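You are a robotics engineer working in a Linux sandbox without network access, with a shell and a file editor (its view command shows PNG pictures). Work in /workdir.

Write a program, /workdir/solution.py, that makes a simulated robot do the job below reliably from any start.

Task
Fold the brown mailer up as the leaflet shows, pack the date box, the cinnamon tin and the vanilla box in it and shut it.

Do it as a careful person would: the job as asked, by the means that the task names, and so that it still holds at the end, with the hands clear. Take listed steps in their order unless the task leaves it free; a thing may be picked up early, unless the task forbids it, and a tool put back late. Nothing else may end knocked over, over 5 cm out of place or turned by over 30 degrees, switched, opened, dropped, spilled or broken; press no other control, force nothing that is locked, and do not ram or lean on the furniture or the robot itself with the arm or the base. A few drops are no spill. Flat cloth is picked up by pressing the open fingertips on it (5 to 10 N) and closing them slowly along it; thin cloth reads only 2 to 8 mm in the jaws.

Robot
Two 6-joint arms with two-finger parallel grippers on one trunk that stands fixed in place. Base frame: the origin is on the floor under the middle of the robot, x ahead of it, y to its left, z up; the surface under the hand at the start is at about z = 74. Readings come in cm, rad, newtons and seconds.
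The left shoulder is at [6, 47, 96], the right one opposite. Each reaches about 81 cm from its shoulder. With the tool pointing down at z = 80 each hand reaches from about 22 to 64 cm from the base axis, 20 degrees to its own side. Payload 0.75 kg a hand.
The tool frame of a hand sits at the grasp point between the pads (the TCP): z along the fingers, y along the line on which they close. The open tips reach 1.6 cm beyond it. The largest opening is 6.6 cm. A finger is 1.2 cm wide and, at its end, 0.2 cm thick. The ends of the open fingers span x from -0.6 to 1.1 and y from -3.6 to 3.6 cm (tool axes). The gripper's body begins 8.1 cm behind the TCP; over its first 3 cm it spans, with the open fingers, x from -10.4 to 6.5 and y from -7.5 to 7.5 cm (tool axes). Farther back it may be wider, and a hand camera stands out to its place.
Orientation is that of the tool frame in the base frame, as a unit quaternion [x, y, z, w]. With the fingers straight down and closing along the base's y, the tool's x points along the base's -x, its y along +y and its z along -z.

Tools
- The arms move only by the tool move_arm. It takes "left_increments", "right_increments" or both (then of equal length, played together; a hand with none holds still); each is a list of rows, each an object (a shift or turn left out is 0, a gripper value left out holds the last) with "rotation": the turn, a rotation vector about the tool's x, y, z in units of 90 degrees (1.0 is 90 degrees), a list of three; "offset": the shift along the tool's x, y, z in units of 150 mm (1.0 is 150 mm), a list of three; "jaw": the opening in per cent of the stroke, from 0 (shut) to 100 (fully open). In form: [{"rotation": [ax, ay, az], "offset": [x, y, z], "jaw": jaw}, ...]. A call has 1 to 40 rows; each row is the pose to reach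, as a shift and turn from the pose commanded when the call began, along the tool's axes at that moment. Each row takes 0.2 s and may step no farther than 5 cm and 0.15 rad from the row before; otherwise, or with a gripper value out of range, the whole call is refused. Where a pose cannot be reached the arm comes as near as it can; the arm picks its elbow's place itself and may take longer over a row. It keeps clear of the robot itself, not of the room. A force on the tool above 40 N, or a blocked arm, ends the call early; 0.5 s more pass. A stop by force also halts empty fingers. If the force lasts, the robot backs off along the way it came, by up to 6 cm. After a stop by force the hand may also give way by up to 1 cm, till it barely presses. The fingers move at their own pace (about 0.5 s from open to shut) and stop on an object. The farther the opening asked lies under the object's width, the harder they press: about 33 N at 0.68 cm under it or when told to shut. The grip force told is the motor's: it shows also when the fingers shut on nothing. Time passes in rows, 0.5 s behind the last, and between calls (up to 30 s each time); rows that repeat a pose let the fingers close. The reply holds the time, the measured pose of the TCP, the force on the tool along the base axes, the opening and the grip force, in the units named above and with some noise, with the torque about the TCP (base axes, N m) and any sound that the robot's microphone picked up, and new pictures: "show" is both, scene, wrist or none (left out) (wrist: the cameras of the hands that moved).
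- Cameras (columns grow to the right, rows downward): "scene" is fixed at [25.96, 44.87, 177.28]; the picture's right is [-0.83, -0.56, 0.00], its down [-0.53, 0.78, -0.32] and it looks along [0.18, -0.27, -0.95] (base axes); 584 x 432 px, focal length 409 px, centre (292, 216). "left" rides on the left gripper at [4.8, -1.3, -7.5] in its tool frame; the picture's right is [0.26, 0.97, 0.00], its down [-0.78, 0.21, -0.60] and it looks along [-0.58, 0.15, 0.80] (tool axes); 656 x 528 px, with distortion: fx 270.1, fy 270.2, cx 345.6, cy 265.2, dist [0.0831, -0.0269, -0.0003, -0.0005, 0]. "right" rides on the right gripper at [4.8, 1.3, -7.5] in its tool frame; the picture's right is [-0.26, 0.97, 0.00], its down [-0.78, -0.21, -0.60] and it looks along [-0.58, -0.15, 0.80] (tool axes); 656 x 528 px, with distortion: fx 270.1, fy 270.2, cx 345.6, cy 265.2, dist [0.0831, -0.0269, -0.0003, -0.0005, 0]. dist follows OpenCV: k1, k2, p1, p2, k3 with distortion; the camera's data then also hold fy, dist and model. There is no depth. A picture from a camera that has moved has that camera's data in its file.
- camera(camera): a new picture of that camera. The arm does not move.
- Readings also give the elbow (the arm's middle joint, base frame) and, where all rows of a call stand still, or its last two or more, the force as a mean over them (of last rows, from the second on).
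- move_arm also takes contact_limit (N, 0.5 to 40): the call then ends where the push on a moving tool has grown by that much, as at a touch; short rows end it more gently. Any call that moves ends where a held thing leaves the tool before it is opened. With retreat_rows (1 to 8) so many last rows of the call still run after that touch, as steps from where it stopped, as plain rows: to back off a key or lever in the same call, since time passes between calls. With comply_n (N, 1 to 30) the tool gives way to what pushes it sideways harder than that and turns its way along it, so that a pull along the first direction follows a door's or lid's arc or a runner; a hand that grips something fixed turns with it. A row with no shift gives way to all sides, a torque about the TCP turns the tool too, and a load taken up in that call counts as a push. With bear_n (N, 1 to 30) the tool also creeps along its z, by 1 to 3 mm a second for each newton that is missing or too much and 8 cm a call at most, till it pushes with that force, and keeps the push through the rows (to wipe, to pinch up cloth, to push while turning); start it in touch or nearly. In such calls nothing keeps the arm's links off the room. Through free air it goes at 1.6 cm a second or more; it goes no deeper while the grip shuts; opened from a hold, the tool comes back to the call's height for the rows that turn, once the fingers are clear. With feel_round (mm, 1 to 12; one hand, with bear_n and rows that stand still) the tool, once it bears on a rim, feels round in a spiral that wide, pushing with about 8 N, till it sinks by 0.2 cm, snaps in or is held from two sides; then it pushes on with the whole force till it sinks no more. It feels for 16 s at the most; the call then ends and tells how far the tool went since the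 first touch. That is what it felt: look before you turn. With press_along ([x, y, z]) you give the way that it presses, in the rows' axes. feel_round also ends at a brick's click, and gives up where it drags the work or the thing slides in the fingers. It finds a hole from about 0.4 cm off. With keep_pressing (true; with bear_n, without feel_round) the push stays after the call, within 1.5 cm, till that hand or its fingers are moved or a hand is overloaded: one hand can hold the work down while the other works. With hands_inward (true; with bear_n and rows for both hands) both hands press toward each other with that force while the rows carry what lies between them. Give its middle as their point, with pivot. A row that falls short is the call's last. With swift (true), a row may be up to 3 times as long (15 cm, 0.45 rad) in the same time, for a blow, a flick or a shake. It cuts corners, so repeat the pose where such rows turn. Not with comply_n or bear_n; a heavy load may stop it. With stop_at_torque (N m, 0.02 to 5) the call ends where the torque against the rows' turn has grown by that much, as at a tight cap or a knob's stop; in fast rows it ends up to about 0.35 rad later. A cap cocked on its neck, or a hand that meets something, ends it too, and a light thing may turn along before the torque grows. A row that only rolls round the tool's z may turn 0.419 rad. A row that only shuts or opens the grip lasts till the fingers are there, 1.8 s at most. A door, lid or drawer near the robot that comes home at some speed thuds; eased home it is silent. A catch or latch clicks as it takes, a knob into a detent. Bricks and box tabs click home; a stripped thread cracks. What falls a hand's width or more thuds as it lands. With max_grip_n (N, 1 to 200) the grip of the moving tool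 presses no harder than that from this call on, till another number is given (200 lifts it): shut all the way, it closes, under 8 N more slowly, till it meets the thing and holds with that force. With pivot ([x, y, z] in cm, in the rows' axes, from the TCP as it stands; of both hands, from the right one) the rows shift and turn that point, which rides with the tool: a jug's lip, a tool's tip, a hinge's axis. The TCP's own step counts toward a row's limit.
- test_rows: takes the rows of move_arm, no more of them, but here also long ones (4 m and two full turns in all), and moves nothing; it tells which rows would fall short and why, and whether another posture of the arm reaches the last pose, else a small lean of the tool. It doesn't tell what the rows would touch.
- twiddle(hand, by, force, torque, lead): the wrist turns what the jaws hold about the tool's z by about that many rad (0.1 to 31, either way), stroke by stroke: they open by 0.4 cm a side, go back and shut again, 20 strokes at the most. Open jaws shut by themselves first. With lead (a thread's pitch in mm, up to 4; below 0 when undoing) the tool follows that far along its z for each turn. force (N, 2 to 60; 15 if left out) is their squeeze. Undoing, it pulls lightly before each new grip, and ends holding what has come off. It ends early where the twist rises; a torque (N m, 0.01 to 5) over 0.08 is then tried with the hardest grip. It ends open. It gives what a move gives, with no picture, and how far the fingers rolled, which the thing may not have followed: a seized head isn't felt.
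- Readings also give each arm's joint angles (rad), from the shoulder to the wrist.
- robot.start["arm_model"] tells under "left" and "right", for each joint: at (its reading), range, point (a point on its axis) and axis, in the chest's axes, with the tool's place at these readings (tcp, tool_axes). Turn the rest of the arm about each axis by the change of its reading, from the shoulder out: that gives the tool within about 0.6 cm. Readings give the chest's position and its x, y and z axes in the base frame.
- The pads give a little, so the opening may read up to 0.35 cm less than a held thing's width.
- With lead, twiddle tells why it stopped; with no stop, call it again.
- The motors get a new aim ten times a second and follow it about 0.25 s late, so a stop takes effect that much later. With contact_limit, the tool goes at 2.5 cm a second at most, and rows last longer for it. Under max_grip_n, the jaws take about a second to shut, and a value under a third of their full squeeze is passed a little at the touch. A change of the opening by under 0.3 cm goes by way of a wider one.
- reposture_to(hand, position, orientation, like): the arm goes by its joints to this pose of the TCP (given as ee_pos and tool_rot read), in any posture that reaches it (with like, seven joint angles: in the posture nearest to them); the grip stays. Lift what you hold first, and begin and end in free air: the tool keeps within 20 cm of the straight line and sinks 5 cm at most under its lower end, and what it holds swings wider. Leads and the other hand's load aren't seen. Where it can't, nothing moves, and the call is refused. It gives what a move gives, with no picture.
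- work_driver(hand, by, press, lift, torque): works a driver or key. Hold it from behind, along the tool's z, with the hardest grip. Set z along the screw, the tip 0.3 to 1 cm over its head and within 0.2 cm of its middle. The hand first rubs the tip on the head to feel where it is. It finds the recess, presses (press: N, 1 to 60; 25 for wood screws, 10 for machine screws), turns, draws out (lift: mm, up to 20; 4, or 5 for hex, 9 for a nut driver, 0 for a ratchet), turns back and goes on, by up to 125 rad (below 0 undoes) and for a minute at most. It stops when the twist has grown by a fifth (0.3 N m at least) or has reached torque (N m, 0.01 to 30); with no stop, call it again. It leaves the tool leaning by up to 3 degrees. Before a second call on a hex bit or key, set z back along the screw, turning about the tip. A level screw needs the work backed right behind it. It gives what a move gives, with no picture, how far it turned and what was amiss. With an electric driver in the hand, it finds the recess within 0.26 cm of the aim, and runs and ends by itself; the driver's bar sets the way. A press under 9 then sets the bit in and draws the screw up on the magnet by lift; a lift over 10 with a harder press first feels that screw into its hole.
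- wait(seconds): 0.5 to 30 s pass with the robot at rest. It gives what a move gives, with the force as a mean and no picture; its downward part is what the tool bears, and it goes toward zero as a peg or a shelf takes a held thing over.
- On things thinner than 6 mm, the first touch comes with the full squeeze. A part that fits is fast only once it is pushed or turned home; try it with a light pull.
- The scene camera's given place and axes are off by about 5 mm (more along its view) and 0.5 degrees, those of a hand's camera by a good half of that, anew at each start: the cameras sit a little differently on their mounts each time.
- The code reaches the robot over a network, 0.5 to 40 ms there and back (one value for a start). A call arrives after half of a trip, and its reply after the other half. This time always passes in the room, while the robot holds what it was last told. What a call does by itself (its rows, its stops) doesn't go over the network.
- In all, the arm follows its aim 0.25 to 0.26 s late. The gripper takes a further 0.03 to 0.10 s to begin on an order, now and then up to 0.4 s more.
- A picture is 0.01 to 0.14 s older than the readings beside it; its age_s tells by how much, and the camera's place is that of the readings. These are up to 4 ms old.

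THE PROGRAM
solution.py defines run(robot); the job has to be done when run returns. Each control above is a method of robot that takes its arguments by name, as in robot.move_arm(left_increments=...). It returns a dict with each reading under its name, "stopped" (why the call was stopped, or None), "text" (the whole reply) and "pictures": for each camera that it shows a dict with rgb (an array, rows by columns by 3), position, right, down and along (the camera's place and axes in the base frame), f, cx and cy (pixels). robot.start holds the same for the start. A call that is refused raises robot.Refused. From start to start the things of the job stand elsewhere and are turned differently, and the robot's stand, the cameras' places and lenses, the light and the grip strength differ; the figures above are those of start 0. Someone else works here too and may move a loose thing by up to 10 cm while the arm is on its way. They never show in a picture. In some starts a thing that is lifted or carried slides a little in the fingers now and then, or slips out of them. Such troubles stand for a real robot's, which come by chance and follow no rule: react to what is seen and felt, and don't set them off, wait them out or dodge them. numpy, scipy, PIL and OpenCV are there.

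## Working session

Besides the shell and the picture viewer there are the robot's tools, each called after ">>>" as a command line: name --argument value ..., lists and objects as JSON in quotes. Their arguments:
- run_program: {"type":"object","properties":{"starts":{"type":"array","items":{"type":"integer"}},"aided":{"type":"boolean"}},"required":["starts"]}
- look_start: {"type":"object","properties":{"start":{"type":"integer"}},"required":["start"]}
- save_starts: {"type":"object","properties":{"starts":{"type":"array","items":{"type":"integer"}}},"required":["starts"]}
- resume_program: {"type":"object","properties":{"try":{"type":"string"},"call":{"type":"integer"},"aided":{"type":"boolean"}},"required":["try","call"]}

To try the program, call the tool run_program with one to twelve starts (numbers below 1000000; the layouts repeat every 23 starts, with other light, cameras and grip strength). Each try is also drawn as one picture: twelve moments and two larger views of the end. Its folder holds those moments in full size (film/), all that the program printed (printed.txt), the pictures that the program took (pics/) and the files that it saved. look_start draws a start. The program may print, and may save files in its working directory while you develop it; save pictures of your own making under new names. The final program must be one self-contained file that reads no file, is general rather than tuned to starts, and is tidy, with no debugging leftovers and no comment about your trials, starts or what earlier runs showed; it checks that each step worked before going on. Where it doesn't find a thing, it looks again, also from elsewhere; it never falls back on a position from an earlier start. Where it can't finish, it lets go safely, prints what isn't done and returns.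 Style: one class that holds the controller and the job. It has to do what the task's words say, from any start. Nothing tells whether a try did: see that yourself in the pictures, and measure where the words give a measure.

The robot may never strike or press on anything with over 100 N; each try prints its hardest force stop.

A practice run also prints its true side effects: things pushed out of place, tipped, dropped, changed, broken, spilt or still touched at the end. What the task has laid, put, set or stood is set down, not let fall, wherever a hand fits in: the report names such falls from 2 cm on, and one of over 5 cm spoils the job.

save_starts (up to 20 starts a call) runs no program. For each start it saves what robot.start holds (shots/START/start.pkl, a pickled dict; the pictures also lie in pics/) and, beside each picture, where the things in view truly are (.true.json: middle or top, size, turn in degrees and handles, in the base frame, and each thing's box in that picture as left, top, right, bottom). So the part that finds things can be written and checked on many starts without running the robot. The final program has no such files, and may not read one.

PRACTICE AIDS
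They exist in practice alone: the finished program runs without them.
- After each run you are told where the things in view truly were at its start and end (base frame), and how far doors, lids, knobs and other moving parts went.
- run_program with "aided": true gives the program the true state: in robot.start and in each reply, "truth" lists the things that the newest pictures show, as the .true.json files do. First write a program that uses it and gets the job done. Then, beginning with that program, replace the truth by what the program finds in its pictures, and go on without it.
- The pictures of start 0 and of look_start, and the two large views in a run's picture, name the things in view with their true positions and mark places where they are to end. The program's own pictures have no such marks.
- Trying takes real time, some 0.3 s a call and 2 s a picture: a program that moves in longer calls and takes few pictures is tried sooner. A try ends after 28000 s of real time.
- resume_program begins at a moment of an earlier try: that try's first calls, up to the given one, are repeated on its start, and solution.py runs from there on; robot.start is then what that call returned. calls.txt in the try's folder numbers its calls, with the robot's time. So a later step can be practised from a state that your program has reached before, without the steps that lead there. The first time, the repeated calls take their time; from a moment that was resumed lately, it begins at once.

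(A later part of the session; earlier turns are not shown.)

```bash
cd /workdir && ls && wc -l src/* dev/*.py
```

```text
dev
pics
runs
shots
solution.py
src
src_ctx10a
src_ctx2
src_ctx9a
start0
   242 src/p0_head.py
   160 src/p1_arm.py
   148 src/p2_see.py
   198 src/p3_way.py
   166 src/p4_track.py
   165 src/p5_fold.py
   167 src/p6_work.py
   488 src/p7_job.py
     8 dev/a.py
     8 dev/b.py
    41 dev/base0.py
    21 dev/base1.py
    11 dev/build.py
    19 dev/c.py
    22 dev/cal1.py
    29 dev/cal2.py
    18 dev/cue.py
    39 dev/data.py
    21 dev/e1.py
     9 dev/e10.py
    17 dev/e11.py
    12 dev/e12.py
    23 dev/e13.py
    11 dev/e14.py
    15 dev/e15.py
    16 dev/e16.py
    21 dev/e17.py
    16 dev/e18.py
    22 dev/e19.py
    22 dev/e2.py
    16 dev/e20.py
    10 dev/e21.py
    19 dev/e22.py
    17 dev/e23.py
     5 dev/e24.py
    11 dev/e25.py
    14 dev/e26.py
    15 dev/e27.py
    24 dev/e28.py
    13 dev/e29.py
    19 dev/e3.py
    15 dev/e30.py
     8 dev/e31.py
     6 dev/e4.py
    20 dev/e5.py
    12 dev/e6.py
    22 dev/e7.py
     8 dev/e8.py
    10 dev/e9.py
     9 dev/ed.py
    42 dev/flatfit.py
    26 dev/geo.py
    85 dev/harness.py
     1 dev/job.py
    18 dev/k2.py
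    26 dev/kin.py
    21 dev/lag.py
    17 dev/lay.py
   115 dev/lib.py
    28 dev/misc1.py
    17 dev/mont.py
    16 dev/show.py
    17 dev/stiff.py
     9 dev/t1.py
     4 dev/t10.py
    15 dev/t11.py
    22 dev/t12.py
    14 dev/t13.py
    25 dev/t14.py
     9 dev/t15.py
    14 dev/t16.py
    17 dev/t17.py
    17 dev/t18.py
     7 dev/t2.py
    21 dev/t3.py
    13 dev/t4.py
    25 dev/t5.py
    12 dev/t6.py
    16 dev/t7.py
    23 dev/t8.py
    21 dev/t9.py
    17 dev/tc.py
    31 dev/tf.py
     9 dev/tg.py
    35 dev/tips.py
    19 dev/tv.py
     5 dev/w.py
  3257 total
```

```bash
cd /workdir && cat src/p0_head.py src/p1_arm.py
```

```text
"""Folds a roll-end mailer from its flat blank, packs three goods in it and shuts it.

Lengths are in cm and poses are 4 x 4 matrices. The mailer's frame lies on the table under the middle of
its floor: u runs to its right, v toward its lid.
"""
import contextlib
import functools
import itertools

import cv2
import numpy as np
from scipy.ndimage import map_coordinates
from scipy.optimize import least_squares
from scipy.spatial import ConvexHull, cKDTree
from scipy.spatial.distance import cdist
from scipy.spatial.transform import Rotation

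HANDS = ("left", "right")
SIDE = {"left": -1, "right": 1}
OTHER = {"left": "right", "right": "left"}
TABLE = 74.0
STAND_FRONT, STAND_BOTTOM, STAND_TOP = 17.7, 77.1, 83.5
UP = np.array([0.0, 0.0, 1.0])

# The arm: links, joint ranges, stiffness (N m per rad) and friction (rad); sag and further friction
# grow with the lever (cm) that the hand's weight has on a joint.
UPPER_ARM, FOREARM, HAND_LENGTH = np.array([5.956, 0.0, 30.0]), 30.0, 19.97
LOW = np.array([-3.0, -1.77, 0.35, -3.0, -1.79, -3.0])
HIGH = np.array([3.0, 1.19, 3.05, 3.0, 2.15, 3.0])
STIFFNESS = np.array([70.0, 240.0, 240.0, 60.0, 110.0, 50.0])
FRICTION = np.radians([0.22, 0.12, 0.26, 0.15, 0.08, 0.25])
SAG_PER_LEVER, FRICTION_PER_LEVER = np.radians(0.021), np.radians(0.008)
STROKE = 6.6
CREASE = 176
ATTEMPTS = 5
TIP = np.array([0.4, 0.0, 1.6])

# The outline of the open fingers' ends as the left hand's camera sees it, in the plane of the tips.
FINGER_OUTLINES = ([(-1.37, -3.78), (-0.12, -3.33), (0.92, -3.33), (0.59, -4.28)],
                   [(0.59, 4.53), (0.89, 3.28), (-0.12, 3.28), (-1.44, 4.16)])

# The goods in the order of stacking, with their sizes.
GOODS = {"date box": (10.5, 5.0, 1.7), "cinnamon tin": (8.0, 4.5, 1.6), "vanilla box": (15.0, 3.0, 1.6)}
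BOARD = 1.6

# Where the mailer stands (x, y, heading) for each part of the work.
LIFTING, CREASING, FIRST_SIDE = (35, 25, -68), (41, 28, -106), (36, 23, -98)
SECOND_SIDE, PACKING = (35, 18, 64), (33, 11, -5)
PRESS_SPOTS = {"right outer": (14, 0), "left outer": (-14, 0), "right inner": (21, 0), "left inner": (-21, 0),
               "floor": (0, -2), "front": (0, -9), "lid": (0, 20)}
BOWS = ((0, 0), (3, 0), (0, 4), (5, 5), (-4, 4), (0, 9), (8, 0), (6, 10))

# The blank: the right half of its outline, and its panels as parent, crease point, outward way and shape.
CARD = 0.3
HALF_OUTLINE = [(1.3, -13.45), (10, -13.45), (10.1, -13.3), (13.4, -13.15), (15.75, -11.7), (15.75, -6.65),
                (15.5, -6.45), (15.5, -6.15), (17.63, -6.15), (17.63, -5.85), (25.5, -5.55), (25.5, 5.55),
                (17.63, 5.85), (17.63, 6.15), (15.5, 6.15), (15.5, 6.45), (15.75, 6.65), (15.75, 11.7),
                (13.4, 13.15), (10, 13.35), (9.3, 13.6), (10.5, 13.9), (12, 14.8), (14, 16.7), (15.65, 18.9),
                (15.65, 22.5), (9.3, 24.8), (9.3, 25.39), (8.8, 25.39), (8.8, 30.4), (8.3, 31.65), (7, 32.2),
                (0, 32.2)]
PANELS = {
    "floor": (None, (0, 0), (1, 0), [(-10.32, -6.15), (10.32, -6.15), (10.32, 6.15), (-10.32, 6.15)]),
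    "front": ("floor", (0, -6.15), (0, -1), [(-10, -13.45), (10, -13.45), (10, -6.15), (-10, -6.15)]),
    "back": ("floor", (0, 6.15), (0, 1), [(-10, 6.15), (10, 6.15), (10, 13.48), (-10, 13.48)]),
    "lid": ("back", (0, 13.48), (0, 1), [(-9.3, 13.48), (9.3, 13.48), (9.3, 25.39), (-9.3, 25.39)]),
    "flap": ("lid", (0, 25.39), (0, 1), [(-8.8, 25.39), (8.8, 25.39), (8.8, 30.4), (8.3, 31.65), (7, 32.2),
                                         (-7, 32.2), (-8.3, 31.65), (-8.8, 30.4)]),
}
SIDE_PANELS = {
    "front ear": ("front", 10.0, [(10, -13.3), (13.4, -13.15), (15.75, -11.7), (15.75, -6.5), (10, -6.45)]),
    "back ear": ("back", 10.0, [(10, 6.45), (15.75, 6.5), (15.75, 11.7), (13.4, 13.15), (10, 13.3)]),
    "outer": ("floor", 10.32, [(10.32, -6.15), (17.63, -6.15), (17.63, 6.15), (10.32, 6.15)]),
    "top": ("outer", 17.63, [(17.63, -5.85), (18.31, -5.85), (18.31, 5.85), (17.63, 5.85)]),
    "inner": ("top", 18.31, [(18.31, -5.85), (25.5, -5.55), (25.5, 5.55), (18.31, 5.85)]),
    "wing": ("lid", 9.17, [(9.17, 13.6), (10.5, 13.9), (12, 14.8), (14, 16.7), (15.65, 18.9), (15.65, 22.5),
                           (9.17, 24.8)]),
}
PANELS.update({
    f"{side} {name}": (f"{side} {parent}" if parent in SIDE_PANELS else parent, (sign * crease, 0), (sign, 0),
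                       [(sign * u, v) for u, v in shape[::sign]])
    for side, sign in SIDE.items() for name, (parent, crease, shape) in SIDE_PANELS.items()})


def require(condition, otherwise):
    if not condition:
        raise RuntimeError(otherwise)


def unit(vector):
    vector = np.asarray(vector, float)
    return vector / np.linalg.norm(vector, axis=-1, keepdims=True)


def pose(rotation=np.eye(3), position=(0, 0, 0)):
    matrix = np.eye(4)
    matrix[:3, :3], matrix[:3, 3] = rotation, position
    return matrix


def turn(axis, degrees, point=(0, 0, 0)):
    """The turn about an axis through a point."""
    rotation = cv2.Rodrigues(unit(axis) * np.radians(degrees))[0]
    return pose(rotation, point - rotation @ point)


def shift(vector):
    return pose(position=vector)


def nudge(six):
    """The pose given by three shifts and a rotation vector."""
    return pose(cv2.Rodrigues(np.array(six[3:], float))[0], six[:3])


def on_table(x, y, yaw):
    return nudge(np.array([x, y, TABLE, 0, 0, yaw]))


def footing(frame):
    """The x, y and heading (rad) of a pose."""
    return np.array([*frame[:2, 3], np.arctan2(frame[1, 0], frame[0, 0])])


def place(frame, points):
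    return np.asarray(points, float) @ frame[:3, :3].T + frame[:3, 3]


def tool(point, heading, tilt, roll=0.0, tip=TIP):
    """The tool pose with `tip` at `point`: the fingers point `tilt` degrees from straight down toward
    `heading`; without roll they close level, and the camera is on the side that the hand leans to."""
    frame = turn(UP, heading) @ turn((0, 1, 0), 180 - tilt) @ turn(UP, roll)
    return shift(point) @ frame @ shift(-np.asarray(tip))


def between(start, end, step=2.5, angle=0.1):
    """Evenly spaced poses after `start` up to `end`."""
    spin = Rotation.from_matrix(start[:3, :3].T @ end[:3, :3]).as_rotvec()
    way = end[:3, 3] - start[:3, 3]
    count = int(max(np.linalg.norm(way) / step, np.linalg.norm(spin) / angle)) + 1
    return [pose(start[:3, :3] @ Rotation.from_rotvec(spin * part).as_matrix(), start[:3, 3] + way * part)
            for part in np.arange(1, count + 1) / count]


def about_z(angle):
    cos, sin = np.cos(angle), np.sin(angle)
    return np.array([[cos, -sin, 0], [sin, cos, 0], [0, 0, 1]])


def about_y(angle):
    cos, sin = np.cos(angle), np.sin(angle)
    return np.array([[cos, 0, sin], [0, 1, 0], [-sin, 0, cos]])


def along_edges(corners, step, shortest=1.0):
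    """Points along a counter-clockwise line of corners, with the outward normals there."""
    points, normals = [], []
    for a, b in zip(np.array(corners[:-1], float), np.array(corners[1:], float)):
        length = np.linalg.norm(b - a)
        if length >= shortest:
            count = max(round(length / step), 1)
            points += [a + (b - a) * (k + 1) / (count + 1) for k in range(count)]
            normals += [np.array([b[1] - a[1], a[0] - b[0]]) / length] * count
    return np.c_[points, np.zeros(len(points))], np.c_[normals, np.zeros(len(points))]


@functools.lru_cache(4096)
def hinge(crease, way, degrees):
    return turn((way[1], -way[0], 0), degrees, (*crease, CARD / 2))


def crease_range(name):
    """The angles between which a crease may come to stand."""
    return (-60, 135) if name.endswith(("ear", "wing")) else (-9, 115)


def panel_frames(folds):
    """Where each panel of the flat blank goes when the creases stand at these angles (degrees)."""
    frames = {None: np.eye(4)}
    for name, (parent, crease, way, _) in PANELS.items():
        frames[name] = frames[parent] @ hinge(crease, way, folds.get(name, 0.0))
    return frames


def scatter(shape, step=1.3):
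    """Points on the rim and all over the face of a flat panel."""
    rim = along_edges(shape + shape[:1], step, 0.1)[0][:, :2]
    grid = np.mgrid[-27:27:step, -15:33:step].reshape(2, -1).T
    face = [point for point in grid if cv2.pointPolygonTest(np.float32(shape), tuple(point), False) > 0]
    points = np.vstack([shape, rim, *face])
    return np.c_[points, np.full(len(points), CARD / 2)]


PANEL_CORNERS = {name: np.c_[panel[3], np.full(len(panel[3]), CARD / 2)] for name, panel in PANELS.items()}
PANEL_POINTS = {name: scatter(panel[3]) for name, panel in PANELS.items()}
PANEL_RIMS = {name: ConvexHull(panel[3]).equations for name, panel in PANELS.items()}


def over_panel(name, points, margin=0.0):
    """Which points of the blank's drawing lie over a panel."""
    return (points[..., :2] @ PANEL_RIMS[name][:, :2].T + PANEL_RIMS[name][:, 2]).max(-1) < margin


def solid(near, far, slices=4):
    """A tapered box between two rectangles (z, x from, x to, y from, y to): points in it, and its planes."""
    points = np.array([(x, y, z) for z, x0, x1, y0, y1 in np.linspace(near, far, slices)
                       for x in np.linspace(x0, x1, 3) for y in np.linspace(y0, y1, 3)])
    return points, np.unique(ConvexHull(points).equations.round(6), axis=0)


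# One half of the hand in the tool's frame: a finger (from its pad), the rail, two cameras and the motor.
FINGER, FINE_FINGER = (solid((1.6, -0.12, 0.92, 0, 0.15), (-8.1, -2.2, 2.6, 0, 4.2), slices) for slices in (4, 50))
PALM = [solid((-8.1, -2, 2, -1, 7.5), (-10.5, -2, 2, -1, 7.5)),
        solid((-7, 3.5, 6.5, -1, 3), (-10, 1, 6.5, -1, 3)),
        solid((-9, -10.4, -4.5, -1, 2.5), (-14.5, -10.4, -1, -1, 2.5)),
        solid((-10.5, -3.3, 3.3, -1, 3.3), (-23, -3.5, 3.5, -1, 3.5))]
ARM_RADIUS = 4.5
NOTHING = np.zeros((0, 4))


def balls(points, radius=0.0):
    return np.c_[points, np.full(len(points), radius)]


def good_points(name):
    """Points on a good's foot and top."""
    return np.mgrid[-0.5:0.5:7j, -0.5:0.5:3j, 0:2].reshape(3, -1).T * GOODS[name]


def project(view, points):
    """Pixels of points in a view: a picture with its camera's pose under "pose"."""
    local = (np.asarray(points, float) - view["pose"][:3, 3]) @ view["pose"][:3, :3]
    x, y = np.moveaxis(local[..., :2] / np.maximum(local[..., 2:], 1e-3), -1, 0)
    k1, k2 = view.get("dist", (0, 0))[:2]
    square = np.minimum(x * x + y * y, 3.0)
    scale = 1 + k1 * square + k2 * square ** 2
    return np.stack([view["f"] * x * scale + view["cx"], view.get("fy", view["f"]) * y * scale + view["cy"]], -1)


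def sample(image, pixels, order=1):
    return map_coordinates(image, [pixels[..., 1], pixels[..., 0]], order=order, output=np.float32)


class MailerPacker:
    """The controller of the two arms, and the job."""

    def __init__(self, robot):
        self.robot = robot
        self.reply = robot.start
        self.shoulder = {hand: np.array([6.0, -47.0 * SIDE[hand], 96.0]) for hand in HANDS}
        self.zero = {hand: np.zeros(6) for hand in HANDS}
        self.mount = {camera: np.zeros(6) for camera in HANDS + ("scene",)}
        self.aim = {hand: self.joints(hand) for hand in HANDS}
        self.sent = {hand: self.forward(hand, self.aim[hand]) for hand in HANDS}
        self.way = {hand: np.zeros(6) for hand in HANDS}
        self.push = {hand: np.zeros(3) for hand in HANDS}
        self.jaw = {hand: STROKE for hand in HANDS}
        self.tints = None
        self.box = None
        self.folds = {name: 0.0 for name in PANELS}
        self.clutter = NOTHING
        self.held = {}
        self.station = None
        self.locked = []
        self.load = None
        self.goods = {}
        self.packed = []

    # ------------------------------------------------------------------------------------- kinematics

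    def joints(self, hand):
        """The joint angles as they truly are."""
        return np.delete(self.reply[f"{hand}_joint angles"], 2) + self.zero[hand]

    def links(self, hand, q):
        """The tool's pose, and a point on each joint's axis with that axis."""
        sign, shoulder = SIDE[hand], self.shoulder[hand]
        base = about_z(sign * q[0])
        forearm = base @ about_y(q[1] + q[2])
        fork = forearm @ about_z(sign * q[3])
        flange = fork @ about_y(q[4]) @ about_z(sign * q[5])
        elbow = shoulder + base @ about_y(q[1]) @ UPPER_ARM
        wrist = elbow + FOREARM * forearm[:, 2]
        points = np.array([shoulder, shoulder, elbow, wrist, wrist, wrist])
        axes = np.array([sign * UP, base[:, 1], base[:, 1], sign * forearm[:, 2], fork[:, 1], sign * flange[:, 2]])
        return pose(flange, wrist + HAND_LENGTH * flange[:, 2]), points, axes

    def forward(self, hand, q):
        return self.links(hand, q)[0]

    def postures(self, hand, target):
        """The two sets of joint angles that give a pose, one for each way of bending the wrist."""
        sign, upper = SIDE[hand], np.linalg.norm(UPPER_ARM)
        crank = np.arctan2(UPPER_ARM[0], UPPER_ARM[2])
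        x, y, z = wrist = target[:3, 3] - HAND_LENGTH * target[:3, 2] - self.shoulder[hand]
        bend = np.arccos(np.clip((wrist @ wrist - upper ** 2 - FOREARM ** 2) / (2 * upper * FOREARM), -1, 1))
        lean = np.arctan2(np.hypot(x, y), z) - np.arctan2(FOREARM * np.sin(bend), upper + FOREARM * np.cos(bend))
        swing = np.arctan2(y, x)
        rest = (about_z(swing) @ about_y(lean + bend)).T @ target[:3, :3]
        return [np.array([sign * swing, lean - crank, bend + crank, sign * np.arctan2(k * rest[1, 2], k * rest[0, 2]),
                          k * np.arccos(np.clip(rest[2, 2], -1, 1)), sign * np.arctan2(k * rest[2, 1], -k * rest[2, 0])])
                for k in (1, -1)]

    def track(self, hand, q, waypoints, step=2.5, angle=0.1):
        """The joint angles along straight lines through the waypoints, starting from `q`."""
        chain, last = [q], self.forward(hand, q)
        for waypoint in waypoints:
            for target in between(last, waypoint, step, angle):
                changes = [(option - chain[-1] + np.pi) % (2 * np.pi) - np.pi for option in self.postures(hand, target)]
                chain.append(chain[-1] + min(changes, key=lambda change: np.abs(change).sum()))
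            last = waypoint
        return np.array(chain)

    @staticmethod
    def leeway(chain):
        """How far (rad) a track stays from the joints' limits and from a sudden swing of the wrist."""
        swing = np.abs(np.diff(chain, axis=0)).max(initial=0)
        return min((chain - LOW).min(), (HIGH - chain).min(), 0.7 - swing)

    def here(self, hand):
        """The tool's true pose."""
        return self.forward(hand, self.joints(hand))

    def aimed(self, hand):
        return self.forward(hand, self.aim[hand])

    # ----------------------------------------------------------------------------------------- motion

    def order(self, hand, q, push):
        """The pose to command so that the soft joints come to `q` and the tool pushes with `push` (N)."""
        frame, points, axes = self.links(hand, q)
        torques = np.cross(axes, place(frame, TIP) - points) @ push / 100
        levers = np.cross(axes, place(frame, (0, 0, -12)) - points) @ -UP
        lag = SAG_PER_LEVER * levers - (FRICTION + FRICTION_PER_LEVER * np.abs(levers)) * self.way[hand]
        return self.forward(hand, q - self.zero[hand] - lag + torques / STIFFNESS)

    def steer(self, hand, q, moving=True):
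        """Notes the way that each joint has been moving, which its friction works against."""
        self.way[hand] = np.clip(self.way[hand] + moving * (q - self.aim[hand]) / 0.002, -1, 1)
        self.aim[hand] = q

    def leg(self, hand, last, waypoint, force, jaw, step):
        """The poses and openings to command on a straight way; the push and the opening change evenly."""
        chain, orders = self.track(hand, self.aim[hand], [waypoint], step), [last]
        if (chain < LOW - 0.05).any() or (chain > HIGH + 0.04).any():
            self.resume(hand)
            raise RuntimeError(f"the {hand} hand cannot reach")
        for q, part in zip(chain[1:], np.linspace(self.push[hand], force, len(chain))[1:]):
            self.steer(hand, q)
            orders += between(orders[-1], self.order(hand, q, part), max(1.5 * step, 1.5), 0.14)
        openings = np.linspace(self.jaw[hand], jaw, len(orders))
        self.push[hand], self.jaw[hand] = np.array(force, float), float(jaw)
        return list(zip(orders, openings))[1:]

    def drive(self, ways, step=2.5, hold=0, **options):
        """Takes one hand, or both in step, through waypoints, each with a push and an opening."""
        orders = {hand: [(self.sent[hand], self.jaw[hand])] for hand in ways}
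        for stage in zip(*ways.values()):
            legs = {hand: self.leg(hand, orders[hand][-1][0], *goal, step) for hand, goal in zip(ways, stage)}
            count = max(map(len, legs.values()))
            for hand, leg in legs.items():
                orders[hand] += [leg[k * len(leg) // count] for k in range(count)]
        self.play({hand: rows[1:] + rows[-1:] * hold for hand, rows in orders.items()}, options)

    def move(self, hand, *waypoints, push=(0, 0, 0), jaw=None, **options):
        jaw = self.jaw[hand] if jaw is None else jaw
        self.drive({hand: [(frame, push, jaw) for frame in waypoints or [self.aimed(hand)]]}, **options)

    def play(self, orders, options):
        """Sends poses and openings as rows."""
        while any(orders.values()):
            backs, rows = {hand: np.linalg.inv(self.sent[hand]) for hand in orders}, {hand: [] for hand in orders}
            while any(orders.values()) and all(len(part) < 40 and not (part and np.linalg.norm(part[-1]["rotation"]) > 1.6)
                                               for part in rows.values()):
                for hand, part in rows.items():
                    self.sent[hand], opening = orders[hand].pop(0)
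                    row = backs[hand] @ self.sent[hand]
                    part.append({"offset": (row[:3, 3] / 15).tolist(), "jaw": float(np.clip(100 * opening / STROKE, 0, 100)),
                                 "rotation": (Rotation.from_matrix(row[:3, :3]).as_rotvec() / (np.pi / 2)).tolist()})
            self.reply = self.robot.move_arm(**{f"{hand}_increments": part for hand, part in rows.items()}, **options)
            if self.reply["stopped"] or "out of reach" in self.reply["text"]:
                for hand in orders:
                    self.resume(hand)
                require(not self.reply["stopped"], self.reply["stopped"])
                return

    def resume(self, hand):
        """After a stop the robot takes the measured pose as its command."""
        self.aim[hand], self.push[hand] = self.joints(hand), np.zeros(3)
        self.sent[hand] = self.forward(hand, self.aim[hand] - self.zero[hand])

    def swing(self, hand, goal):
        """Goes to these joint angles by turning all joints evenly."""
        for q in np.linspace(self.aim[hand], goal, int(np.abs(goal - self.aim[hand]).max() / 1.0) + 2)[1:]:
            self.steer(hand, q)
            self.sent[hand] = target = self.order(hand, q, np.zeros(3))
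            self.reply = self.robot.reposture_to(
                hand=hand, position=target[:3, 3].tolist(), like=np.insert(q, 2, 0).tolist(),
                orientation=Rotation.from_matrix(target[:3, :3]).as_quat().tolist())
            if self.reply["stopped"]:
                self.resume(hand)
                raise RuntimeError(f"the {hand} arm was stopped on its way")
```

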